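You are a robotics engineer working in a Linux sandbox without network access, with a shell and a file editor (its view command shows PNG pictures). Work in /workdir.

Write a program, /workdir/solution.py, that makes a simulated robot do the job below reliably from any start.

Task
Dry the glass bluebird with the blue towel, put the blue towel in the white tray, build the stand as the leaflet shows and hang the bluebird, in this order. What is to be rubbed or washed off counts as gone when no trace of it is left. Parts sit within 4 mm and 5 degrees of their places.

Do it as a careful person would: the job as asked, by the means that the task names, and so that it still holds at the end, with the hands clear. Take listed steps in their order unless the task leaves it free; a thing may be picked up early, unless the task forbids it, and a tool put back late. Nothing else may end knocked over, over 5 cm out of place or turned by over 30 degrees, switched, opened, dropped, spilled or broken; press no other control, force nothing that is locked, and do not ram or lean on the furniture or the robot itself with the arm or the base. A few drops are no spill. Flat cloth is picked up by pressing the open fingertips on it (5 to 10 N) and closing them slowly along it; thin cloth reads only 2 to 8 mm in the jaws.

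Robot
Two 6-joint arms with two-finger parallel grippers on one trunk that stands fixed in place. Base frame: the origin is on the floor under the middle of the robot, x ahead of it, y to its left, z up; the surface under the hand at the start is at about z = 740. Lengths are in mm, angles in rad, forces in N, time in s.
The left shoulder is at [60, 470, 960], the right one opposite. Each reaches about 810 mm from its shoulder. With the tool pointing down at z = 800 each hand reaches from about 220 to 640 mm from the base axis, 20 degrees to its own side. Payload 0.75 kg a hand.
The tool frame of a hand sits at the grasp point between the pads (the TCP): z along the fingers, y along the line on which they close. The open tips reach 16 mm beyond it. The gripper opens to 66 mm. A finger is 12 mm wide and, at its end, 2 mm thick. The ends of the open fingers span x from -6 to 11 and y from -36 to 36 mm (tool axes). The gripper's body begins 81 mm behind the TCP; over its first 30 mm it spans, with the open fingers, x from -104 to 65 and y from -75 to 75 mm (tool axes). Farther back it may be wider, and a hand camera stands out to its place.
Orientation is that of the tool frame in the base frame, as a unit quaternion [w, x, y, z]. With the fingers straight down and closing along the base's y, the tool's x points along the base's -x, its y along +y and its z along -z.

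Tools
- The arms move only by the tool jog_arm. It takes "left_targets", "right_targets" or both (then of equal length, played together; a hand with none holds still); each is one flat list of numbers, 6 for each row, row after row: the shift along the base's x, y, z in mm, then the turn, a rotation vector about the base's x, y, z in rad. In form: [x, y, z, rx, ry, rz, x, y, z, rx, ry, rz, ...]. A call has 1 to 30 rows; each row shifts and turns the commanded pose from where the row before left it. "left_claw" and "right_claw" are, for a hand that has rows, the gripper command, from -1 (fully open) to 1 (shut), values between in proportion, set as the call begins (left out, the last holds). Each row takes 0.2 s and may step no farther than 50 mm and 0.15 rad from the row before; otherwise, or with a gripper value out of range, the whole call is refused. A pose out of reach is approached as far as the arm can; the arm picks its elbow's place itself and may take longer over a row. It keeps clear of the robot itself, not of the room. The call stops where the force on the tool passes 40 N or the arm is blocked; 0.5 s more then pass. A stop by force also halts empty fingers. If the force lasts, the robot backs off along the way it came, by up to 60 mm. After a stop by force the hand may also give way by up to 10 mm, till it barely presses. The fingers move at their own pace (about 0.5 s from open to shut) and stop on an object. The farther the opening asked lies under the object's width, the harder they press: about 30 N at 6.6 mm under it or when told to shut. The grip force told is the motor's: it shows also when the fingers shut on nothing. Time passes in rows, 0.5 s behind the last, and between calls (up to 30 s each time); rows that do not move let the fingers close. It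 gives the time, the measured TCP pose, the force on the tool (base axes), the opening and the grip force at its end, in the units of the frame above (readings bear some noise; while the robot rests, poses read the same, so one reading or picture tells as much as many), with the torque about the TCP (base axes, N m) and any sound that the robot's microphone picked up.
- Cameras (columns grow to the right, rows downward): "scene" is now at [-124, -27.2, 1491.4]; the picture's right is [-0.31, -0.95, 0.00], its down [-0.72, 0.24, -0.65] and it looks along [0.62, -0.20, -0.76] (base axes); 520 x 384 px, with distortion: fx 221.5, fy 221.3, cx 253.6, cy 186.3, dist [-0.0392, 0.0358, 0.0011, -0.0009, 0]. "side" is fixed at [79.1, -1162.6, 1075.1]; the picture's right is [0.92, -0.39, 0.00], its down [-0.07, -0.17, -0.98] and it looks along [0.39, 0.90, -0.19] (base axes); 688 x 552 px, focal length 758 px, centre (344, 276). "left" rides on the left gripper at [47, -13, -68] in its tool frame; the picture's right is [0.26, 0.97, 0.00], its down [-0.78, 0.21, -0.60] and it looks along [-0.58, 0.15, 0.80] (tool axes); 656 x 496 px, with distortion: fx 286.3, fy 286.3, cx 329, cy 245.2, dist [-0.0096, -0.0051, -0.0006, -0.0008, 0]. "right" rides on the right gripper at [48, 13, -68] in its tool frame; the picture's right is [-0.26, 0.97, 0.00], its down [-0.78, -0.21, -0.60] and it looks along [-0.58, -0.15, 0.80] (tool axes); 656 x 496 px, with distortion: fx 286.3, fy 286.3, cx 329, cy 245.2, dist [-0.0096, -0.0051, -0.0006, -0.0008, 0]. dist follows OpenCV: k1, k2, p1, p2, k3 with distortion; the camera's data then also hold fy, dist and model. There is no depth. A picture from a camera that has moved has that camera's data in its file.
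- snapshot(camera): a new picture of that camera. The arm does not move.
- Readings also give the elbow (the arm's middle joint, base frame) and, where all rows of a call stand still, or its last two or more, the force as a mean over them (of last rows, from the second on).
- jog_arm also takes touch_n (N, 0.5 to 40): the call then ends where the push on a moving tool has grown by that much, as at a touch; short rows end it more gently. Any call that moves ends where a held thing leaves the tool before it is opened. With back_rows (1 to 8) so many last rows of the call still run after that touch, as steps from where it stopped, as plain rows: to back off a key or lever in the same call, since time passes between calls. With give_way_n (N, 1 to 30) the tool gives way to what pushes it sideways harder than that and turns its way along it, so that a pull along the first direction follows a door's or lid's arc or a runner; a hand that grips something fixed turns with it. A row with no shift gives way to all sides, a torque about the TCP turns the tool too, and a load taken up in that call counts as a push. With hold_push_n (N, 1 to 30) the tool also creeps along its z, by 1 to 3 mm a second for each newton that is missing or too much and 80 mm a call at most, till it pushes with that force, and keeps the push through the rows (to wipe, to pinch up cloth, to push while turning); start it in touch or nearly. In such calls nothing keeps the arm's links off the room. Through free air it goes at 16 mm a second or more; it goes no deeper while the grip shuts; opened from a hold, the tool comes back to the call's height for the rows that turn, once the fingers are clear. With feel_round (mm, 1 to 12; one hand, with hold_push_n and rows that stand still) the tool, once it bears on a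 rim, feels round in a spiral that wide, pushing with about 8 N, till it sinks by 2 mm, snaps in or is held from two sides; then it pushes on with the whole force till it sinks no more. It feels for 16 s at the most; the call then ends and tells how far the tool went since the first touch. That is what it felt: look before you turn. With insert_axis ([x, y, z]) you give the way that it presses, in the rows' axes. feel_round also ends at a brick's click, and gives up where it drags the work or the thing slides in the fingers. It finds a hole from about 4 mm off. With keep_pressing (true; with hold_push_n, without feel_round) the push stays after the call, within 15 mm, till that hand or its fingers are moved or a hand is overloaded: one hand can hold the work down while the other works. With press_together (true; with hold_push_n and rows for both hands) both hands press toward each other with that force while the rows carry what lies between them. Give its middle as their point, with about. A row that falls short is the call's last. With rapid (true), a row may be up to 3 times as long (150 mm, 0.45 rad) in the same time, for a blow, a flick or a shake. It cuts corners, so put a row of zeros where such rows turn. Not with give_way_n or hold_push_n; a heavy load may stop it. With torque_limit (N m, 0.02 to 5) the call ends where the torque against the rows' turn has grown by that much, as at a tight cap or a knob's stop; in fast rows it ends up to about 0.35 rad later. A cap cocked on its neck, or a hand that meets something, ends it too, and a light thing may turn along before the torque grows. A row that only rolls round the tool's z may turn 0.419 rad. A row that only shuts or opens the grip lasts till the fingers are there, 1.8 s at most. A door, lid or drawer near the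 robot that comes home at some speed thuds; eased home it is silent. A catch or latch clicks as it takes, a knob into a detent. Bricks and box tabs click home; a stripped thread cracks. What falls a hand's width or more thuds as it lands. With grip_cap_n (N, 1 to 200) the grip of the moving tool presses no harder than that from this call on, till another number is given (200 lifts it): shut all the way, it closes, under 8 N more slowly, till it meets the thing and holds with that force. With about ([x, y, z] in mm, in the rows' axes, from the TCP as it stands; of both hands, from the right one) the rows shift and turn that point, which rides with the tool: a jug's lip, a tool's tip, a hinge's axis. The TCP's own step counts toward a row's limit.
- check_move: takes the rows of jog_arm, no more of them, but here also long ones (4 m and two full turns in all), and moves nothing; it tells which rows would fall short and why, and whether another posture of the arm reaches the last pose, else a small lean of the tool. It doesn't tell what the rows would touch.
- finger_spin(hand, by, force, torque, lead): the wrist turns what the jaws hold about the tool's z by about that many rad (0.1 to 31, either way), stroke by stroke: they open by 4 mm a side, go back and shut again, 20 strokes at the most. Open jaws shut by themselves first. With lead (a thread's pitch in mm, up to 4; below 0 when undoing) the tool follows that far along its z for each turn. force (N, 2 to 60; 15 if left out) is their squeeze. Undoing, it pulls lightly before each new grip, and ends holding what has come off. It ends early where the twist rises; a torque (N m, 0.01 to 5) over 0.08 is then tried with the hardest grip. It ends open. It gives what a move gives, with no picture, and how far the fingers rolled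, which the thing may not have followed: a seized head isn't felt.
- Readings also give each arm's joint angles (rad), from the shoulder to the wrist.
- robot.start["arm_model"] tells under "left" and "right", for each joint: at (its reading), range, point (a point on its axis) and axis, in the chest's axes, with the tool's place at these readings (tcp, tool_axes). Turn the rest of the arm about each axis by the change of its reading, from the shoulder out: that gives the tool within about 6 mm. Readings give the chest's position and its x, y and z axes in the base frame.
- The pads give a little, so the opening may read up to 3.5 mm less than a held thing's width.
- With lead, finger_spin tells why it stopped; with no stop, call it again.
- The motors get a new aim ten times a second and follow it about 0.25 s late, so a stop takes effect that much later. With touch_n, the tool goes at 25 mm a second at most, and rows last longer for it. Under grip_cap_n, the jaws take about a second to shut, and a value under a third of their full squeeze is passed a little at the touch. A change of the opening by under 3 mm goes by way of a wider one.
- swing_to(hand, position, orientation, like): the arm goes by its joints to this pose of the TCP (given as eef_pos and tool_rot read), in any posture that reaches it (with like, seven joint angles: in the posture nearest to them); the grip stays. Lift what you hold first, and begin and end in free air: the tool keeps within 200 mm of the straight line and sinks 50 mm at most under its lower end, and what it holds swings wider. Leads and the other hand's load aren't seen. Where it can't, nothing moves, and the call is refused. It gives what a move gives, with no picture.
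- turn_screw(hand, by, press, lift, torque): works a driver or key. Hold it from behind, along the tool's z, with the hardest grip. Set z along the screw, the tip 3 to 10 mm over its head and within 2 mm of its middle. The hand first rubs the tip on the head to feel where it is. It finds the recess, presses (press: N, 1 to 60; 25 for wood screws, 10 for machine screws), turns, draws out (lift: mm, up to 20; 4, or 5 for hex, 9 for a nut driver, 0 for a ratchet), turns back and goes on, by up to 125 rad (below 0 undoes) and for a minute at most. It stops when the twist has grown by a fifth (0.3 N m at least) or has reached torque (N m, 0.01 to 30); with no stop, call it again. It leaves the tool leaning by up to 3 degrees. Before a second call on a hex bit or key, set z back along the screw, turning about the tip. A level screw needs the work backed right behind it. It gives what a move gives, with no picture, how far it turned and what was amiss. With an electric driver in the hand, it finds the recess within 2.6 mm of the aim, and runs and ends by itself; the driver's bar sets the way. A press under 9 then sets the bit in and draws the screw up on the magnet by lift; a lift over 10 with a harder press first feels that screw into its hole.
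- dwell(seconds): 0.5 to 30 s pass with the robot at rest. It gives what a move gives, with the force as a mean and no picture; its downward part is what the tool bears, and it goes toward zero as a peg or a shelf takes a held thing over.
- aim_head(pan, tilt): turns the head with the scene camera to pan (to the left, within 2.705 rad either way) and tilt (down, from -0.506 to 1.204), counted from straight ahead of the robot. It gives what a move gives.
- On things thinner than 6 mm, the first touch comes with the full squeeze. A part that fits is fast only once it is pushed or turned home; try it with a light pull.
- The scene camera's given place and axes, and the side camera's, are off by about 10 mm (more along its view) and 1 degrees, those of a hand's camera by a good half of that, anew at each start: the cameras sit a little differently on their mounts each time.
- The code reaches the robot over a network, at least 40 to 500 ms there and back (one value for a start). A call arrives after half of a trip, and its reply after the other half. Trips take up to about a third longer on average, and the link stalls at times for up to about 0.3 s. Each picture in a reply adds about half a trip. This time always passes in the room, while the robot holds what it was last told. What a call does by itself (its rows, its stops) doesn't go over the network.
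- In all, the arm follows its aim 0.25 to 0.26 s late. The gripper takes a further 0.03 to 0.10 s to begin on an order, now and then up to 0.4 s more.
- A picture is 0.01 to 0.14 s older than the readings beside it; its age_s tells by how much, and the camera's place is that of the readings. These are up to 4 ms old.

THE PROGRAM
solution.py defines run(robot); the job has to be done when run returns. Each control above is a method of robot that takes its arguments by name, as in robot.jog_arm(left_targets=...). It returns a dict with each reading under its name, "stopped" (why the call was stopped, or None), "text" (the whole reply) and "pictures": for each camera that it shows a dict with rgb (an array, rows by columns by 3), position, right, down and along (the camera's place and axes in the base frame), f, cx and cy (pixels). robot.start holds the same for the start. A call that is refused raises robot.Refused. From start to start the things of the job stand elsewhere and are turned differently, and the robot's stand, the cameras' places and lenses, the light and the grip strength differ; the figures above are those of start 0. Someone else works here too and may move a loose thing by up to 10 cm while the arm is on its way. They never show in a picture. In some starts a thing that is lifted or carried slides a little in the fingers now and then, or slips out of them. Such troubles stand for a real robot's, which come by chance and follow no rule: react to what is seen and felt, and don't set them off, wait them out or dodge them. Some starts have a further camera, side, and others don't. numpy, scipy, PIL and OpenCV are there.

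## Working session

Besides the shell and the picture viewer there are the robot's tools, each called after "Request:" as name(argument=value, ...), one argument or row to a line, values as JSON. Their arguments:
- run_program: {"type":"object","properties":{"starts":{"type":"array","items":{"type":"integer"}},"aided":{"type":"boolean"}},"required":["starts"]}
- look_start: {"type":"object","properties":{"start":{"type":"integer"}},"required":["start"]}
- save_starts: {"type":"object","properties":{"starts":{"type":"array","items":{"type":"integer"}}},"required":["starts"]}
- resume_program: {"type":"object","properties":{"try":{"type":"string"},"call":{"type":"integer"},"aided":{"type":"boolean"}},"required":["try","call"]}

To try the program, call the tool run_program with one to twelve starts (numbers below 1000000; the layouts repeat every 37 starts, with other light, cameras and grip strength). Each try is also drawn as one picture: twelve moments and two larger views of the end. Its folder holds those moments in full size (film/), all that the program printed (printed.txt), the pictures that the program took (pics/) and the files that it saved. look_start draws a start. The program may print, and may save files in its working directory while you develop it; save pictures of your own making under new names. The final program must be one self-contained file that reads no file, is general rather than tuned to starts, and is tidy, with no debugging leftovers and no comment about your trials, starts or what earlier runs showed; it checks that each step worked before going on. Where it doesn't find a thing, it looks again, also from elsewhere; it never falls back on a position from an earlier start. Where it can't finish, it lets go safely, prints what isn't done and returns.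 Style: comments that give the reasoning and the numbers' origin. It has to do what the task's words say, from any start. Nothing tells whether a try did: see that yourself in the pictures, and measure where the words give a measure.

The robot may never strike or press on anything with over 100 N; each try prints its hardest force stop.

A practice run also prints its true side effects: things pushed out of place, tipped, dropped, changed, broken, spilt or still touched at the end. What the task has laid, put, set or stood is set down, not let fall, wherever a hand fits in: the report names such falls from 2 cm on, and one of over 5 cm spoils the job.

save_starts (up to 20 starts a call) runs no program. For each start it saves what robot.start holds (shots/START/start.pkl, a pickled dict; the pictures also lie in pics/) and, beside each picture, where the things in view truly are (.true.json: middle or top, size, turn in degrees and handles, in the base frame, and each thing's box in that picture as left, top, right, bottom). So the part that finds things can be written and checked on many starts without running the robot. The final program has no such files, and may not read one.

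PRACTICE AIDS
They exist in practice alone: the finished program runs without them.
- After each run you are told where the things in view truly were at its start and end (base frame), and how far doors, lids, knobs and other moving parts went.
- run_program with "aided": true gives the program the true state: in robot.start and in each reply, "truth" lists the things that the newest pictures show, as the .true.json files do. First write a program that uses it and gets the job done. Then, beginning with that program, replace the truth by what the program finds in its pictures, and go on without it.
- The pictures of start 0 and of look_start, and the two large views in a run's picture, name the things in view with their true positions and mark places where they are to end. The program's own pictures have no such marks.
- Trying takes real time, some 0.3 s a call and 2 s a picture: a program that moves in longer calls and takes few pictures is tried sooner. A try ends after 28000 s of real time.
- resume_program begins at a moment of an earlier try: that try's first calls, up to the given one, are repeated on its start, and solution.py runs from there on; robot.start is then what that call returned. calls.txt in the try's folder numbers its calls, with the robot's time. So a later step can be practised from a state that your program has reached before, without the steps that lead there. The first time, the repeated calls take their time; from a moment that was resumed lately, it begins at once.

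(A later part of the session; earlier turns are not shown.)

```bash
cd /workdir && cat src/i_job.py
```

```text
# ----------------------------------------------------------------------------------------------
# The job
# ----------------------------------------------------------------------------------------------
# The turns that leave a part the same.
SAME = {"upright": about(2, degrees(0, 360, 15)), "hook": [np.eye(3)], "bar": [about(2, a) @ about(0, b) for a in (0, np.pi) for b in (0, np.pi)]}
# The way of the ring's middle in the hook's frame: from in front of the tip down into the dip.
RING_WAY = np.array([(0, -84, 8), (0, -54, 8), (0, -48, 8), (0, -40, 5.5), WIRE[2]])
# The panes' middles in an order that keeps the fingertips on the glass. They stay over the block
# too, for pressing on the overhang would tip the bird.
WIPE_TOUR = np.clip([PANES[k][1].mean(0) for k in (3, 0, 3, 1, 2, 5, 6, 13, 7, 8, 11, 12, 13, 10, 9, 4, 3)], (-30, -62, 0), (30, 48, 9))
WIPE_TOUR[1, 1] = 48
TOUCH_HEIGHT = 7.5  # of the fingertips over the block when they rest on the bird with the cloth between
# Dry panes stay under 0.045 and wet ones pass 0.1; the small head pane is mostly lead, which shines by itself.
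WET = np.where(np.arange(len(PANES)) == 9, 0.16, 0.06)


def goals_of(name, stand):
    """Where a part may go, for a base at stand. The bird faces the front, and may come a little
    turned or with its tail forward, since it swings true by itself."""
    if name != "bird":
        return Goals(stand @ PARTS[name] @ pose(R=SAME[name.split()[-1]]), 0.0, (60 if name in RODS else 50) * EZ)
    swings = [(yaw, lean) for yaw in (0, -0.2, 0.2) for lean in (0, 0.17)]
    return Goals([stand @ PARTS["hook"] @ pose(WIRE[2], about(2, yaw) @ about(0, np.pi / 2 - lean)) @ pose(-RING) for yaw, lean in swings],
                 [4 * abs(yaw) + 4 * lean for yaw, lean in swings], stand[:3, :3] @ (RING_WAY[0] - WIRE[2]))


def stand_up_to(name, stand):
    """The base and the parts that are in place before this one."""
    return [("base", stand)] + [(part, stand @ T) for part, T in itertools.takewhile(lambda item: item[0] != name, PARTS.items())]


def drags(starts, rng):
    """For each start (x, y, yaw) a random way to drag the base by one socket: straight, round and
    straight again. It is too heavy to lift, and turns about its far end like a trailer; 30 mm or
    more of pull for each radian let the grip follow that. Returns the ends held and the ways."""
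    n = len(starts)
    end, angle = rng.choice((-1, 1), n), rng.uniform(-2.2, 2.2, (n, 1))
    first, then, radius = (rng.uniform(low, 130, (n, 1)).clip(least) for low, least in ((-130, 0), (0, 0), (-50, 30)))
    angle *= rng.random((n, 1)) ** 0.4
    pulls = np.hstack([np.tile(part, count) / count for part, count in ((first, 6), (radius * np.abs(angle), 20), (then, 6))])
    yaws = starts[:, 2:] + angle * ramp(np.arange(33), 6, 26)
    ahead = end[:, None, None] * np.stack([np.cos(yaws), np.sin(yaws)], -1)
    tails = np.cumsum(np.concatenate([starts[:, None, :2] - 100 * ahead[:, :1], pulls[..., None] * ahead[:, 1:]], 1), 1)
    return end, np.concatenate([tails + 100 * ahead, yaws[..., None]], -1)


def socket_distance(states, end, side):
    """From a shoulder, seen from above."""
    sockets = states[..., :2] + SOCKET_X * np.asarray(end)[..., None] * np.stack([np.cos(states[..., 2]), np.sin(states[..., 2])], -1)
    return np.linalg.norm(sockets - SHOULDER[side][:2], axis=-1)


def planar(states):
    return pose(np.concatenate([states[..., :2], np.full(states.shape[:-1] + (1,), TABLE)], -1), about(2, states[..., 2]))


class Job(Hands):
    site = np.eye(4)        # where the base has been set ready

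    def tray_goals(self):
        """The towel's long side goes along the tray's."""
        return Goals([self.belief["tray"] @ pose((0, 0, 8), about(2, a)) for a in (-np.pi / 2, np.pi / 2)])

    def wipe(self, depth):
        belief = self.belief
        tour = at(belief["bird"], WIPE_TOUR * (1, 1, 0) + (TOUCH_HEIGHT - 4) * EZ)
        far = tour[np.linalg.norm(tour - SHOULDER["left"], axis=1).argmax()]
        turns = about(2, degrees(0, 360, 15))
        arm, _ = self.fetch("towel", Goals(pose(far + 4 * EZ, turns)))
        ways = self.tool_for(arm, pose(tour, turns[:, None]))
        turned = np.linalg.norm(turn_of(ways[:, 0, :3, :3] @ arm.tool[:3, :3].T), axis=1)
        way = ways[np.argmin(arm.strain(ways, 2, ("bird", "block"), 1.5).max(1) + 0.1 * turned)]
        self.go(arm, shifted(way[0], 70 * EZ), 35)
        self.touching = True
        way = shifted(way, -depth * EZ)
        for strokes in (way[:1], way[1:], way[-2::-1]):
            arm.way_back = [shifted(strokes[-1], 70 * EZ)]
            arm.line(*strokes, speed=35)
        self.lift(arm, 70)
        self.put_by(arm, self.tray_goals())

    def wet_panes(self):
        """Looks at the bird closely from several sides. A lamp's reflection shows from one side only
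        and a bead from all, so the views vote on each pane; one that none shows counts as wet."""
        self.locate("bird")
        views, wet, dry = [], np.zeros(len(PANES)), np.zeros(len(PANES))
        for _ in range(5):
            points = at(self.belief["bird"], grid((-45, 40), (-70, 0, 60), BIRD_FACE))
            for view in self.overview(points, 130, views, 1.5):
                views.append(view)
                if self.match(view, "bird", 4):
                    view.camera = self.belief[view.name]
                    reading = glints(view, self.belief["bird"])
                    wet, dry = wet + (reading >= WET), dry + (reading < WET)
            if np.all(np.maximum(wet, dry) >= 2):
                break
        return int(np.sum(wet >= dry))

    def dry_bird(self):
        """Each further round presses harder: 5 mm under the touch gives some 6 N."""
        for depth in (5.0, 7.0, 8.0):
            self.attempt(self.wipe, depth)
            if not self.attempt(self.wet_panes):
                return
        print("Some panes of the bluebird still glint after three rounds of wiping.")

    def stow_towel(self):
        self.locate("tray")
        self.set_down(*self.fetch("towel", self.tray_goals()))
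        self.locate("tray")
        self.locate("towel")
        if np.abs(at(inv(self.belief["tray"]), self.belief["towel"][:3, 3])[:2]).max() > 25:
            raise Trouble("the towel hangs over the tray's rim")

    def footprints(self, *ignore):
        """Points along the outlines of all that the base could run into."""
        points = []
        for name in set(self.things()) - {"base", "bird", *RODS, *ignore}:
            for box in kind_of(name).solids:
                (hx, hy, hz), T = box.half, self.belief[name] @ box.frame
                points += [at(T, border(-hx, hx, -hy, hy, z, 12)) for z in (-hz, hz)[:1 + (name in ("hook", "bar"))]]
        return np.vstack(points)[:, :2].astype(np.float32)

    def slab_gaps(self, ways, points):
        """The least gap between the slab and the points, or the front of the known table, along each way."""
        gaps = []
        for x, y, yaw in np.moveaxis(ways.astype(np.float32), 0, -1)[..., None]:
            c, s, dx, dy = np.cos(yaw), np.sin(yaw), points[:, 0] - x, points[:, 1] - y
            apart = np.maximum(np.abs(c * dx + s * dy) - 100, np.abs(c * dy - s * dx) - 45).min(1)
            gaps.append(np.minimum(apart, (x - 100 * np.abs(c) - 45 * np.abs(s))[:, 0] - self.low[0] + 10))
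        return np.array(gaps).T

    def build_cost(self, stand, picks, limit=np.inf):
        """How well the hands could build the stand and hang the bird with the base at stand."""
        total = 0.0
        for name in ("bird", "hook", "bar", *RODS[::-1]):
            with self.without("base"), self.reserving(stand_up_to(name, stand)):
                total += self.choose(name, goals_of(name, stand), picks[name])[0]
            if total >= limit:
                return np.inf
        return total

    def drag_grasp(self, end, way):
        """The cost, arm and grasp for one drag."""
        grasps, options = KINDS["base"].grasps, []
        which = np.flatnonzero(grasps.poses[:, 0, 3] * end > 0)
        for arm in self.arms:
            cost, able = grasps.costs[which], np.arange(len(which))
            worst = self.strains(arm, "base", planar(way[[0, -1]]), grasps.poses[which]).max(0)
            able = able[np.isfinite(worst)]
            worst[able] = np.maximum(worst[able], arm.strain(planar(way[4:-1:4])[:, None] @ grasps.poses[which[able]], 35, ("base",)).max(0, initial=0))
            options.append(((cost + worst).min(), arm, which[(cost + worst).argmin()]))
        return min(options, key=lambda option: option[0])

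    def drag_plans(self):
        """Random plans of up to three drags that keep clear of things and within 700 mm of a shoulder,
        each as (cost, ends held, ways). They are grouped by where they lead, the cheapest first."""
        start, cells = vec(*self.belief["base"][:2, 3], yaw_of(self.belief["base"])), {}
        points = self.footprints()
        points = points[np.linalg.norm(points - start[:2], axis=1) < 380]
        least = min(12.0, self.slab_gaps(start[None, None], points)[0, 0] - 1)
        level = [(0.0, [], [])]
        for _ in range(3):
            parents = [level[k] for k in self.rng.integers(len(level), size=2000)]
            ends, ways = drags(np.array([ways[-1][-1] if ways else start for _, _, ways in parents]), self.rng)
            gaps = self.slab_gaps(ways, points)
            far = np.min([np.maximum.accumulate(socket_distance(ways, ends[:, None], side), 1) for side in SHOULDER], 0)
            counts = np.logical_and.accumulate((gaps > least) & (far < 700), 1).sum(1)
            for (cost, before, earlier), end, way, gap, reach, count in zip(parents, ends, ways, gaps, far, counts):
                for n in range(count, 4, -4):
                    length = np.linalg.norm(np.diff(way[:n] * (1, 1, 100), axis=0), axis=1).sum()
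                    own = 1.5 + length / 300 + 15 / (gap[3:n].min().clip(0) + 5) + 15 / (gap[n - 1].clip(0) + 5) + 2 * ramp(reach[n - 1], 590, 700)
                    if length > 20:
                        cell = tuple(np.round(vec(*way[n - 1, :2], wrap(way[n - 1, 2])) / (25, 25, 0.2)))
                        cells.setdefault(cell, []).append((cost + own, before + [end], earlier + [way[:n]]))
            cells = {cell: sorted(plans, key=lambda plan: plan[0])[:4] for cell, plans in cells.items()}
            level = [plans[0] for plans in cells.values()] or level
        return list(cells.values())

    def plan_base(self, picks, limit):
        """The cheapest plan that ends in a place fit for building; None if none comes under the limit."""
        groups = self.drag_plans() if limit > 5 else []
        if not groups:
            return None
        # The whole cost takes long to reckon, so the places are first sorted by what asks most of them:
        # hanging the bird, and the right arm's reach to the farther socket.
        states = np.array([plans[0][2][-1][-1] for plans in groups])
        hung = planar(states) @ goals_of("bird", np.eye(4)).poses[0]
        with self.without("base"):
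            hanging = [(self.strains(arm, "bird", hung, KINDS["bird"].grasps.holds) + picks["bird"][arm][0]).min(1) for arm in self.arms]
        reaching = np.maximum(*[socket_distance(states, end, "right") for end in (-1, 1)])
        rank = [plans[0][0] for plans in groups] + np.min(hanging, 0) + np.maximum(reaching - 560, 0) / 15
        best, reckoned = None, 0
        for k in np.argsort(rank)[:min(200, np.isfinite(rank).sum())]:
            for cost, ends, ways in groups[k]:
                cost += sum(0.5 * self.drag_grasp(end, way)[0] for end, way in zip(ends, ways))
                if cost < limit:
                    cost, reckoned = cost + self.build_cost(planar(ways[-1][-1]), picks, limit - cost), reckoned + 1
                    if cost < limit:
                        best, limit = (cost, ends, ways), cost
                    break
            if reckoned >= (24 if np.isfinite(limit) else 120):
                break
        return best

    def part_picks(self, name):
        """What each hold of a part costs each arm. The hook and the bar may be laid down on the way
        and taken anew, and the hook is moved first if it hinders the bar."""
        with self.without(*["hook"] * (name == "bar")):
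            picks = {arm: self.pick_costs(arm, name) for arm in self.arms}
        if name not in ("hook", "bar"):
            return picks
        costs = self.relay(name, lambda arm, _: picks[arm][0])[1]
        return {arm: (costs[arm], picks[arm][1]) for arm in self.arms}

    def drag(self, end, way):
        cost, arm, k = self.drag_grasp(end, way)
        self.take(arm, "base", k)
        way = way[np.r_[True, np.any(np.diff(way, axis=0) != 0, axis=1)]]
        arm.line(*(planar(way[1:]) @ KINDS["base"].grasps.poses[k]), speed=70)
        self.recover()

    def set_aside(self, name, stand, keep_off=()):
        """Moves a loose part out of the way, to where it can later be taken for its place."""
        with self.reserving([*stand_up_to(name, stand), *keep_off]):
            stations = self.stations(name, goals_of(name, stand))
        self.set_down(*self.fetch(name, stations))

    def place_base(self):
        """The bird has to come from the name plate's side, so the base is turned and pulled to where
        the arms can work on it. After each drag it is looked at and the rest planned anew."""
        for _ in range(7):
            self.locate("base")
            picks = {name: self.part_picks(name) for name in ("bird", *PARTS)}
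            here = self.build_cost(self.belief["base"], picks)
            plan = self.plan_base(picks, here - 1)
            loose_parts = [name for name in ("hook", "bar") if norm(self.belief[name][:3, 3] - self.belief["base"][:3, 3]) < 330]
            with self.without(*loose_parts):
                cleared = self.plan_base(picks, (plan[0] if plan else here) - 2 * RELAY) if loose_parts else None
            if (plan or cleared) and any(arm.held for arm in self.arms):
                self.free_hands()
                continue
            if cleared:
                swept = np.vstack(cleared[2])
                in_way = [name for name in loose_parts if self.slab_gaps(swept[None], self.footprints(*set(self.things()) - {name})).min() < 25]
                for name in in_way:
                    self.set_aside(name, planar(swept[-1]), [("base", T @ pose((0, y, 0))) for T in planar(swept[::4]) for y in (-20, 20)])
                plan = cleared
            if plan is None:
                if np.isfinite(here):
                    self.site = self.belief["base"]
                    return
                raise Trouble("no place to build the stand was found")
            self.drag(plan[1][0], plan[2][0])
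        raise Trouble("the base did not come to a place fit for building")

    def line_up(self, arm, joints, distance, limit=0.45):
        """The other hand looks till each joint (a point of the held thing, and the part that it meets)
        is known to within limit across."""
        name = arm.held
        for point, target in joints:
            good = 0
            for _ in range(5):
                view = self.watch(arm.other, name, point, target, distance)
                if view is None:
                    continue
                seen = self.match_stand(view, name)
                good += target in seen and name in seen
                if good > (len(joints) == 1) and np.linalg.eigvalsh(self.belief.between(name, point, target)[:2, :2]).max() < limit ** 2:
                    break
            if not good:
                raise Trouble("the %s and the %s could not be seen together" % (name, target))

    def match_stand(self, view, held):
        """Matches all that has been built, then the held part; returns what was seen."""
        return [name for name in ("base", *filter(self.mounted, PARTS), held) if self.match(view, name)]

    def insert(self, arm, place, depth, joints, distance):
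        """place(h) is the held part's pose h above where it begins to enter."""
        name = arm.held
        self.go(arm, self.tool_for(arm, place(30)))
        self.check_hold(arm)
        seated = self.tool_for(arm, place(-depth))
        arm.way_back, arm.way_on = [self.tool_for(arm, place(30))], [seated, seated @ BACK]
        arm.line(self.tool_for(arm, place(13)))
        self.line_up(arm, joints, distance)
        for height in (5, 2):
            arm.line(self.tool_for(arm, place(height)), speed=20)
            self.match_stand(arm.other.look(), name)

        def sunk():
            return -gap_between(place(0), self.belief[name])[2]

        # The command goes on past the mouth: a part that missed it stays behind and presses with a few newtons.
        self.touching = True
        arm.line(self.tool_for(arm, place(-8)), speed=15)
        if sunk() < 3.5:
            arm.send([arm.command] * 2, hold_push_n=8, feel_round=4, insert_axis=[0, 0, -1])
            if sunk() < 3.5:
                raise Trouble("the %s did not find its hole" % name)
        arm.line(self.tool_for(arm, place(-depth - 4)), speed=20)
        if sunk() < depth - 3:
            arm.send([arm.command] * 10, hold_push_n=14, insert_axis=[0, 0, -1])
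            if sunk() < depth - 4:
                raise Trouble("the %s sticks %.0f mm above its seat" % (name, depth - sunk()))

    def fit_rod(self, name):
        belief = self.belief
        arm, goal = self.fetch(name, goals_of(name, belief["base"]))
        goal = inv(belief["base"]) @ goal
        self.insert(arm, lambda h: belief["base"] @ shifted(goal, (SOCKET_TOP - SEAT + h) * EZ), SOCKET_TOP - SEAT, [(np.zeros(3), "base")], 140)
        self.let_go(arm, *SEATS[name])

    def hook_hinders(self):
        """Whether the hook lies against the bar, or where the fingers have to go."""
        def least_cost():
            return min(self.pick_costs(arm, "bar")[0].min() for arm in self.arms)

        with self.without("hook"):
            unhindered = least_cost()
        gap = clearance(moved_balls(self.belief["hook"], KINDS["hook"].balls), [box.moved(self.belief["bar"]) for box in KINDS["bar"].solids])
        return gap < 4 or least_cost() > unhindered + RELAY

    def fit_bar(self):
        belief = self.belief
        if not self.holder_of("bar") and "hook" not in self.lost and self.hook_hinders():
            self.set_aside("hook", belief["base"])
        arm, goal = self.fetch("bar", goals_of("bar", belief["base"]))
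        flip = (inv(belief["base"]) @ goal)[:3, :3]

        def place(h):
            a, b = (at(belief[rod], (0, 0, ROD_LENGTH)) for rod in RODS)
            return pose((a + b) / 2 + (BAR_HALF + h) * EZ, about(2, np.arctan2(b[1] - a[1], b[0] - a[0])) @ flip)

        self.insert(arm, place, ROD_LENGTH - ROD_SHOULDER, [(flip.T @ (PARTS[rod][0, 3], 0, -BAR_HALF), rod) for rod in RODS], 140)
        self.let_go(arm, *SEATS["bar"])
        for rod in RODS:
            belief.loosen(rod, vec(0, 0, 0, 0.008, 0.008, 0))

    def fit_hook(self):
        belief = self.belief
        arm, _ = self.fetch("hook", goals_of("hook", belief["base"]))
        self.insert(arm, lambda h: belief["bar"] @ pose((0, 0, BAR_HALF + PEG + h)), PEG, [(-PEG * EZ, "bar")], 120)
        self.let_go(arm, *SEATS["hook"])
        belief.loosen("bar", vec(1.5, 1.5, 0.1, 0.01, 0.001, 0.01))

    def hang_bird(self):
        belief = self.belief
        arm, goal = self.fetch("bird", goals_of("bird", belief["base"]))
        lean = (inv(belief["base"]) @ goal)[:3, :3]

        def tool(ring_place):
            return self.tool_for(arm, pose(at(belief["hook"], ring_place), belief["base"][:3, :3] @ lean) @ pose(-RING))

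        self.go(arm, tool(RING_WAY[0]), speed=100)
        self.check_hold(arm)
        arm.way_back, arm.way_on = [arm.tool], [tool(WIRE[2] - 10 * EZ)]
        arm.line(tool(RING_WAY[1]))
        self.line_up(arm, [(RING, "hook")], 170, 0.8)
        self.match_stand(arm.look(), "bird")
        arm.way_back = [tool(p) for p in RING_WAY[::-1]]
        for p in RING_WAY[2:]:
            arm.line(tool(p), speed=15)
        # Only a ring that is on the wire holds the hand up when that is sent 7 mm lower.
        self.touching = True
        arm.line(tool(WIRE[2] - (RING_DROP + 7) * EZ), speed=15)
        below = WIRE[2, 2] - at(inv(belief["hook"]), at(belief["bird"], RING))[2]
        if below > RING_DROP + 5:
            raise Trouble("the bluebird's ring missed the hook")
        arm.line(tool(WIRE[2] - (below - 0.5) * EZ), speed=15)
        self.let_go(arm, *SEATS["bird"])

    def mounted(self, name):
        return self.belief.parent[name] == SEATS[name][2]

    def mount(self, name):
        if self.holder_of(name):        # a try has failed, perhaps because someone has moved the base
            self.locate("base")
        if name == RODS[0] and norm(self.belief["base"][:3, 3] - self.site[:3, 3]) > 20:
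            self.place_base()
        if name in self.lost:
            self.locate(name)
        if not self.mounted(name):
            {"bar": self.fit_bar, "hook": self.fit_hook, "bird": self.hang_bird}.get(name, lambda: self.fit_rod(name))()
        if not self.seated(name):
            raise Trouble("the %s is not at its place" % name)

    def attempt(self, step, *arguments):
        """Each step takes up from whatever state it finds, so after a trouble it is simply begun again."""
        for tries_left in range(7, -1, -1):
            try:
                return step(*arguments)
            except Trouble as trouble:
                print("Trouble:", trouble)
                self.recover()
                if not tries_left:
                    raise

    def withdraw(self):
        """Lays down whatever is still held and takes both hands clear."""
        for step, *arguments in ((self.free_hands,), (self.park, self.left), (self.park, self.right)):
            try:
                step(*arguments)
            except Trouble as trouble:
                print("Withdrawing:", trouble)


def run(robot):
    job = Job(robot)
    steps = [("find the things", job.attempt, job.survey), ("dry the bluebird", job.dry_bird),
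             ("put the towel in the tray", job.attempt, job.stow_towel), ("set the base ready", job.attempt, job.place_base),
             *[("fit the " + name, job.attempt, job.mount, name) for name in PARTS], ("hang the bluebird", job.attempt, job.mount, "bird")]
    for k, (_, step, *arguments) in enumerate(steps):
        try:
            step(*arguments)
        except Trouble:
            print("Not done: " + "; ".join(title for title, *_ in steps[k:]) + ".")
            break
    job.withdraw()
```

```bash
cd /workdir && cat src/d_things_search.py src/d_models.py
```

```text
# ----------------------------------------------------------------------------------------------
# Searching pictures for a thing, with no guess of where it is
# ----------------------------------------------------------------------------------------------
def on_table(p):
    """The part of the table that the arms can work on."""
    return (p[..., 0] > 190) & (p[..., 0] < 900) & (p[..., 1] > -850) & (p[..., 1] < 560)


def climb(poses, score, steps, rng, keep=60):
    """Random hill climbing from the best of the poses; steps gives each round's spread."""
    values = score(poses)
    for spread in steps:
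        best = np.argsort(-values)[:keep]
        poses, values, keep = poses[best], values[best], max(8, int(0.8 * keep))
        d = rng.normal(size=(600 // len(best), len(best), 6)) * spread
        tried = pose(poses[:, :3, 3] + d[..., :3], about(2, d[..., 5]) @ about(1, d[..., 4]) @ about(0, d[..., 3]) @ poses[:, :3, :3])
        tried = np.concatenate([poses[None], tried])
        values = score(tried.reshape(-1, 4, 4)).reshape(len(tried), -1)
        poses, values = tried[values.argmax(0), np.arange(len(best))], values.max(0)
    return poses[values.argmax()], float(values.max())


class Sight:
    """A view together with the depth at which known things and the other arm cover it."""

    def __init__(self, view, boxes):
        self.view, self.eye = view, view.camera[:3, 3]
        rays = view.ray(np.mgrid[1.5:view.width:4, 1.5:view.height:4].T)
        depth = np.min([np.full(rays.shape[:2], 1e4)] + [box.entry(self.eye, rays, 3.0) for box in boxes], 0)
        for *centre, radius in view.arms:
            along = rays @ (centre - self.eye)
            depth[(along > 0) & (norm(centre - self.eye) ** 2 - along ** 2 < radius ** 2)] = 0
        self.depth = np.where(view.hidden, 0, cv2.resize(depth, (view.width, view.height), interpolation=cv2.INTER_NEAREST))
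        self.depth[[0, -1]] = self.depth[:, [0, -1]] = 0

    def read(self, points, image, behind=20.0):
        """The image at the points, and whether these are in sight. What is known hides a point
        unless it lies more than behind past it, for there the colour is that thing's own."""
        u, v = np.moveaxis(np.clip(self.view.pixel(points) + 0.5, 0, (self.view.width - 1, self.view.height - 1)).astype(int), -1, 0)
        return image[v, u], self.depth[v, u] > np.linalg.norm(points - self.eye, axis=-1) + behind

    def trust(self, points):
        """Flat and far views mislead: things overlap in them, and an error of the camera weighs more."""
        line = self.eye - points
        far = np.linalg.norm(line, axis=-1)
        return ramp(line[..., 2] / far, 0.25, 0.7) * ramp(far, 900, 350)

    def off_brass(self):
        """How many pixels each pixel lies outside (below 0: inside) the brass, glints filled in."""
        brass = ndimage.binary_fill_holes(cv2.GaussianBlur(self.view.colours["brass"], (0, 0), 0.7) > 0.42)
        return np.where(brass, 0.5 - ndimage.distance_transform_edt(brass), ndimage.distance_transform_edt(~brass) - 0.5)

    def hook_misfit(self, cube, rng):
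        """A function of hook poses: by how many mm, on average, the hook sticks out of the brass
        and the brass about the cube out of the hook."""
        scale = (cube - self.eye) @ self.view.camera[:3, 2] / self.view.focal[0]
        pixels = np.argwhere((self.off_brass < 0) & (self.depth > norm(cube - self.eye) + 30))[:, ::-1]
        pixels = pixels[np.linalg.norm(pixels - self.view.pixel(cube), axis=1) * scale < 55]
        pixels = rng.permutation(pixels)[:70].astype(np.float32)

        def misfit(poses):
            centres = at(poses, HOOK_BALLS[:, :3])
            off, seen = self.read(centres, self.off_brass, 0)
            out = np.where(seen, np.clip(off * scale + 0.8 * HOOK_BALLS[:, 3], 0, 8), 1.5).mean(1)
            if not len(pixels):
                return out + 8
            apart = np.linalg.norm(self.view.pixel(centres).astype(np.float32)[:, None] - pixels[:, None], axis=-1)
            return out + np.clip((apart * scale - HOOK_BALLS[:, 3]).min(-1), 0, 6).mean(1)
        return misfit


def colour_at(sights, colour, points, trusts, unseen=0.45):
    """How far the points show a colour class, as a mean over the views that see them."""
    total, weight = 0.03 * unseen, 0.03
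    for sight, trust in zip(sights, trusts):
        values, seen = sight.read(points, sight.view.colours[colour.split()[-1]])
        total, weight = total + trust * seen * (1 - values if colour.startswith("not") else values), weight + trust * seen
    return total / weight


def likeness(sights, looks, poses):
    """From 0 to 1; a geometric mean, so that each group of points must agree."""
    trusts = [sight.trust(at(poses, looks[0][1].mean(0)[None]) * (1, 1, 0) + TABLE * EZ) for sight in sights]
    return np.exp(np.mean([np.log(0.03 + colour_at(sights, colour, at(poses, points), trusts).mean(-1)) for colour, points in looks], 0)) - 0.03


def search(sights, looks, rests, rng, allowed=on_table):
    """The likeliest pose and its likeness. Each guess puts a point of the first group on a pixel
    of its colour."""
    (colour, points), guesses = looks[0], []
    for sight in sights:
        pixels, n = np.argwhere((sight.view.colours[colour] > 0.5) & (sight.depth > 0))[:, ::-1], 1000 + 4000 // len(sights)
        spots = sight.view.on_level(pixels, TABLE + at(rests[0], points)[:, 2].mean())
        # Far pixels cover more of the table, so they are drawn more often.
        chance = sight.trust(spots) * allowed(spots) * sight.read(spots, sight.depth, 0)[1] * ((spots - sight.eye) ** 2).sum(1)
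        if chance.any():
            guess = pose(R=about(2, rng.uniform(-np.pi, np.pi, n))) @ rests[rng.integers(len(rests), size=n)]
            offsets = at(guess, points)[np.arange(n), rng.integers(len(points), size=n)]
            spots = sight.view.on_level(rng.choice(pixels, n, p=chance / chance.sum()), TABLE + offsets[:, 2:])
            guesses.append(shifted(guess, spots - offsets))
    if not guesses:
        return None, 0.0
    size = np.linalg.norm(points - points.mean(0), axis=1).max() + 40
    middle = pose(np.vstack([p for _, p in looks]).mean(0))       # turn about the middle
    best, value = climb(np.vstack(guesses) @ middle, lambda T: likeness(sights, looks, T @ inv(middle)) * allowed(T[:, :3, 3]),
                        [s * size / 120 * vec(1, 1, 0, 0, 0, 1.3 / size) for s in (14, 12, 10, 8, 6, 5, 4, 3, 2, 1.5)], rng)
    return best @ inv(middle), value


def find_cube(sights, rng, allowed):
    """The middle of the hook's cube, which may lie on the table or lean on something, and its likeness."""
    T, value = search(sights, LOOKS["cube"], pose(np.outer((15, 7, 11, 19, 23, 28, 34), EZ)), rng, allowed)
    return (None if T is None else T[:3, 3]), value


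# About the middle of its cube.
HOOK_MIDDLE = pose((0, 0, CUBE / 2))
HOOK_BALLS = np.vstack([[(0, 0, CUBE / 2, 7)], [(x, y, CUBE / 2 + z, 3.5) for x in (-3.6, 3.6) for y in (-3.6, 3.6) for z in (-4, 4)],
                        balls_along((0, 0, -3), (0, 0, -16.5), 3.0), *[balls_along(a, b, 1.2, 4.5)[1:] for a, b in zip(WIRE, WIRE[1:])]])
HOOK_BALLS[:, 2] -= CUBE / 2


def find_hook(sights, cube, rng):
    """The pose in which the hook best explains the brass in close views, and its misfit. It may
    lie, stand or lean in any way, so all turns are tried."""
    misfits = [sight.hook_misfit(cube, rng) for sight in sights]

    def score(poses):
        sunk = np.clip(TABLE - 1.5 - (at(poses, HOOK_BALLS[:, :3])[..., 2] - HOOK_BALLS[:, 3]).min(1), 0, None)
        return -sum(misfit(poses) for misfit in misfits) / len(misfits) - 0.1 * sunk

    best, value = climb(pose(cube + 1.5 * rng.normal(size=(3000, 3)), Rotation.random(3000, rng).as_matrix()), score,
                        [s * vec(1, 1, 1, 0.08, 0.08, 0.08) for s in (3, 2.5, 2.5, 2, 2, 1.5, 1.5, 1, 1, 0.7, 0.7, 0.5, 0.4, 0.3)], rng)
    return best @ inv(HOOK_MIDDLE), -value


def find_towel(sights, step=4):
    """The pose of the largest light blue patch (y along its longer side). A patch that runs out
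    of sight has no known middle and does not count."""
    cells = np.mgrid[190:900:step, -700:560:step, TABLE + 10:TABLE + 11].T[0]
    trusts = [sight.trust(cells) for sight in sights]
    blue, open_ = (colour_at(sights, "blue", cells, trusts, unseen) for unseen in (0, 1))
    labels, count = ndimage.label(ndimage.binary_opening(ndimage.binary_closing(blue > 0.4, iterations=2), iterations=2))
    if not count:
        return None
    cloth = labels == 1 + np.argmax(np.bincount(labels.ravel())[1:])
    rim = ndimage.binary_dilation(cloth, iterations=3) & ~cloth
    if cloth.sum() * step ** 2 < 60 * 80 or np.mean((open_ - blue)[rim] > 0.5) > 0.3:
        return None
    middle, (width, length), angle = cv2.minAreaRect(cells[cloth][:, :2].astype(np.float32))
    return flat(*(cells[cloth][:, :2].mean(0) + middle) / 2, np.radians(angle + 90 * (width > length)))


def bare_up_to(sights, x, y, step=5):
    """The y down to which the table is seen to be bare, from x outward and from y to the right."""
    cells = np.mgrid[x:680:step, y:y - 300:-step, TABLE:TABLE + 1].T[0]
    covered = colour_at(sights, "bare", cells, [sight.trust(cells) for sight in sights], 0) < 0.4
    return y - step * np.sum(np.cumsum(covered.sum(1) * step > 15) == 0)


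def glints(view, T, step=0.4):
    """For each pane of the bird at T its brightest small spot, in units of the table's brightness;
    NaN where the pane is out of sight. Dry glass is even, while each bead of water glints."""
    plane = np.mgrid[-60:55:step, -90:75:step, BIRD_FACE:BIRD_FACE + 1].T[0]
    pixels = view.pixel(at(T, plane))
    face = cv2.GaussianBlur(view.sample(pixels), (0, 0), 0.3 / step)
    spots = cv2.morphologyEx(face, cv2.MORPH_TOPHAT, cv2.getStructuringElement(cv2.MORPH_ELLIPSE, (9, 9))).mean(-1)
    peaks, seen, out = spots == ndimage.maximum_filter(spots, 5), view.sees(pixels, 8), []
    for _, corners in PANES:
        pane = cv2.fillPoly(np.zeros(spots.shape, np.uint8), [np.round((corners[:, :2] - plane[0, 0, :2]) / step).astype(np.int32)], 1)
        inner = cv2.distanceTransform(pane, cv2.DIST_L2, 5) * step > 2.0        # clear of the bright lead
        out.append((spots * peaks)[inner & seen].max() if seen[inner].mean() > 0.8 else np.nan)
    return np.array(out)

# ----------------------------------------------------------------------------------------------
# The things, measured in close pictures from the hands
# ----------------------------------------------------------------------------------------------
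def finger_model(s):
    def across(a, b):
        return sorted((s * a, s * b))
    return [Prism((-13.8, 16.0, *across(3.5, 17.4), -20), (-1.15, 8.75, *across(0, 1.8), 16), DARK, 1.5, [(2, 0)])]


FINGERS = {s: finger_model(s) for s in (-1, 1)}
# The hump at a finger's root, as corners of its hull; it only serves to mask the picture.
FINGER_HUMP = np.array([(x, y, z) for x in (-18.5, 20.5) for y, z in ((4, -26), (19, -26), (29, -36), (33, -46), (28, -62), (4, -62))], float)


def finger_mask(view, mount, opening):
    mask = np.zeros((view.height, view.width), np.uint8)
    for s in (-1, 1):
        for corners in (FINGERS[s][0].corners, FINGER_HUMP * (1, s, 1)):
            hull = cv2.convexHull(view.pixel(corners + (0, s * opening / 2, 0), mount).astype(np.float32))
            cv2.fillConvexPoly(mask, np.round(hull).astype(np.int32), 1)
    return cv2.dilate(mask, np.ones((7, 7), np.uint8)) > 0


# The base: origin under its middle, x along it, the name plate toward -y.
SLAB_TOP, SOCKET_TOP, SOCKET_X, SOCKET_RADIUS = 20.5, 34.0, 75.5, 9.7
BASE = [cuboid((-100, -45, 0), (100, 45, SLAB_TOP), DARK, 5.0, [(2, 0)]), rectangle((0, -31, SLAB_TOP + 0.3), 35.4, 9.25, GLOW, 3.0)]
for _x in (-SOCKET_X, SOCKET_X):
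    BASE += [Cylinder((_x, 0, SLAB_TOP), (_x, 0, SOCKET_TOP), SOCKET_RADIUS, None),
             circle((_x, 0, SOCKET_TOP), SOCKET_RADIUS, GLOW), circle((_x, 0, SOCKET_TOP), 4.86, HOLE, n=12)]


# An upright: origin in its foot, z along it. Soft edges make brass look 0.3 mm thinner than it is.
ROD_LENGTH, ROD_SHOULDER = 206.0, 186.5
ROD = [Cylinder((0, 0, 30), (0, 0, 0), 4.4, YELLOW, 2.0, rim=True),
       Cylinder((0, 0, 30), (0, 0, ROD_SHOULDER), 4.4, YELLOW, 5.0, rim=True),
       Cylinder((0, 0, ROD_SHOULDER), (0, 0, 203.5), 2.55, YELLOW, 2.0),
       Cylinder((0, 0, 203.5), (0, 0, ROD_LENGTH), 2.55, YELLOW, 1.0, tip=1.2, rim=True)]

# Their holder: origin under the first hole, x along it. The third hole is empty.
HOLDER_TOP, HOLDER_FLOOR, HOLDER_HOLES = 36.5, 4.0, (0.0, 50.0)
HOLDER = [cuboid((-18.5, -15.7, 0), (125.5, 15.7, HOLDER_TOP), WARM, 5.0, [(2, 0)]), circle((106, 0, HOLDER_TOP), 3.7, HOLE, n=10)]

# The bar: origin in its middle, x along it, the holes along z. It is the same either way up.
BAR_HALF = 8.0
BAR = [cuboid((-90.2, -7.7, -7.7), (90.2, 7.7, 7.7), WARM)]
for _up in (-1, 1):
    BAR += [circle((x, 0, _up * BAR_HALF), 3.3, HOLE, _up, 10) for x in (-SOCKET_X, SOCKET_X)]
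    BAR += [rectangle((0, 0, _up * BAR_HALF), 3.3, 3.3, HOLE, 2.0, _up)]

# The hook: origin under the middle of its cube, the peg toward -z, the wire toward -y.
CUBE, PEG = 14.5, 19.3
WIRE = np.array([(0, -6.7, 6.2), (0, -20, 6.2), (0, -30.3, 1.4), (0, -42, 6.6)])
HOOK = [cuboid((-6.7, -6.7, 0), (6.7, 6.7, CUBE), YELLOW, 2.0, rounding=1.5),
        cuboid((-2.8, -2.8, 2.8 - PEG), (2.8, 2.8, 0), YELLOW, 2.0, [(2, 0), (2, 1)]),
        Prism((-1.6, 1.6, -1.6, 1.6, -PEG), (-2.8, 2.8, -2.8, 2.8, 2.8 - PEG), YELLOW, 1.5, [(2, 1)])]
HOOK += [Cylinder(a, b, 1.1, YELLOW, 2.0) for a, b in zip(WIRE, WIRE[1:])]

# The bird: origin under its middle as it lies, the ring toward +y, the beak toward +x. The panes
# were traced on a picture rectified to its face, each counter-clockwise.
BIRD_FACE, RING = 3.5, vec(-0.5, 75.0, 2.5)
PANES = [(BLUE, (-1.4, 65.2, -4.4, 57, -4.6, 43.7, -2.8, 37.9, 4, 27.2, 13.6, 23.4, 23.2, 14.7, 22, 22.8, 12.4, 38.6, 3.7, 48.8)),
         (BLUE, (-52.7, 33.3, -51.5, 23.9, -44.4, 16.6, -28.2, 13.6, -15, 15.2, -17.4, 22.4, -29.9, 23.5, -41.2, 26.6)),
         (BLUE, (-44.2, 12.5, -42.3, 6.5, -35.6, 0.9, -24.3, -1.1, -2, 3, -13, 11.5, -25.7, 10.3)),
         (BLUE, (-14.2, 22.9, -7.9, 11.1, 0.7, 5.5, 7.3, 11.2, 19.4, 12.5, 11.7, 21.2, -1.2, 24.1)),
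         (BLUE, (22.6, 8.8, 10.6, 9.1, 3.8, 3.8, 4.9, -3, 10.6, -10.2, 17.7, -3.5)),
         (BLUE, (-21.9, -5.1, -18, -9.3, -10.5, -11.6, 0.4, -6, 0.9, 0.9)),
         (BLUE, (-11.9, -14.9, -6, -18.8, 1.6, -16, 8.2, -11.5, 3.1, -7.9)),
         (BLUE, (-2.6, -31.4, -10, -41, -18.9, -57.9, -23.5, -71.7, -22.2, -80.3, -12.8, -74.8, -11.7, -55.8, -7.9, -48, -1.2, -41.8)),
         (BLUE, (-1.4, -44.9, -6, -50.7, -9.2, -59.5, -9.1, -74.4, -2.8, -74.4, 0.7, -70, -1, -62.7)),
         (BLUE, (33.9, 14.5, 38.7, 4.6, 46.2, 2.6, 44.9, 8, 39.8, 14)),
         (WARM, (30.9, 12.7, 25.6, 8.4, 23.4, -1.1, 16.5, -9.2, 25.2, -9, 32.4, -12.9, 35.7, -7.3, 41.4, -1.3, 36.2, 3)),
         (WARM, (2, -45.1, 2.6, -60.5, 8.3, -63.3, 16.3, -63.6, 24.2, -60.1, 30.3, -56.1, 16.4, -45.8)),
         (TEAL, (31.4, -25.2, 12.4, -38.4, 31.7, -52.9, 33.2, -44.3, 33.7, -29.8)),
         (BRIGHT, (-0.3, -27.6, 1.9, -36.4, 10.1, -35.2, 20.6, -29.7, 29.2, -21.2, 30.9, -15.1, 19, -11.5, 11.3, -13.1, 2.5, -20.1))]
PANES = [(contrast, np.c_[np.reshape(xy, (-1, 2)), np.full(len(xy) // 2, BIRD_FACE)]) for contrast, xy in PANES]
BIRD = [Mark(corners, EZ, contrast, 4.0) for contrast, corners in PANES]
BIRD += [Mark(corners[::-1] - 2 * EZ, -EZ, contrast, 4.0) for contrast, corners in PANES]      # the same from behind

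# The padded block that the bird lies on, in the bird's own axes.
BLOCK_TOP = 45.0
BLOCK = [cuboid((-39, -70, 0), (39, 56, BLOCK_TOP), None)]

# The tray: the outside of its rim, with corners of 15 mm radius.
TRAY_HALF, TRAY_TOP = vec(95.6, 83.0), 22.0
TRAY = [Mark([(*(np.sign(heading(a + np.pi / 4)[:2]) * (TRAY_HALF - 15) + 15 * heading(a + b)[:2]), TRAY_TOP)
              for a in np.arange(4) * np.pi / 2 for b in np.linspace(0, np.pi / 2, 4)], EZ, BRIGHT, 8.0)]

# The leaflet: a sheet of 420 x 300 mm that leans back; origin under its front edge, x along that.
LEAFLET_HALF, LEAFLET_TOP = 210.5, vec(0, 148, 267)
LEAFLET_SHEET = np.array([vec(-LEAFLET_HALF, 0, 4), vec(LEAFLET_HALF, 0, 4), LEAFLET_TOP + LEAFLET_HALF * EX, LEAFLET_TOP - LEAFLET_HALF * EX])
LEAFLET = [Mark(LEAFLET_SHEET, unit(np.cross(EX, LEAFLET_TOP)), BRIGHT, 14.0)]
```

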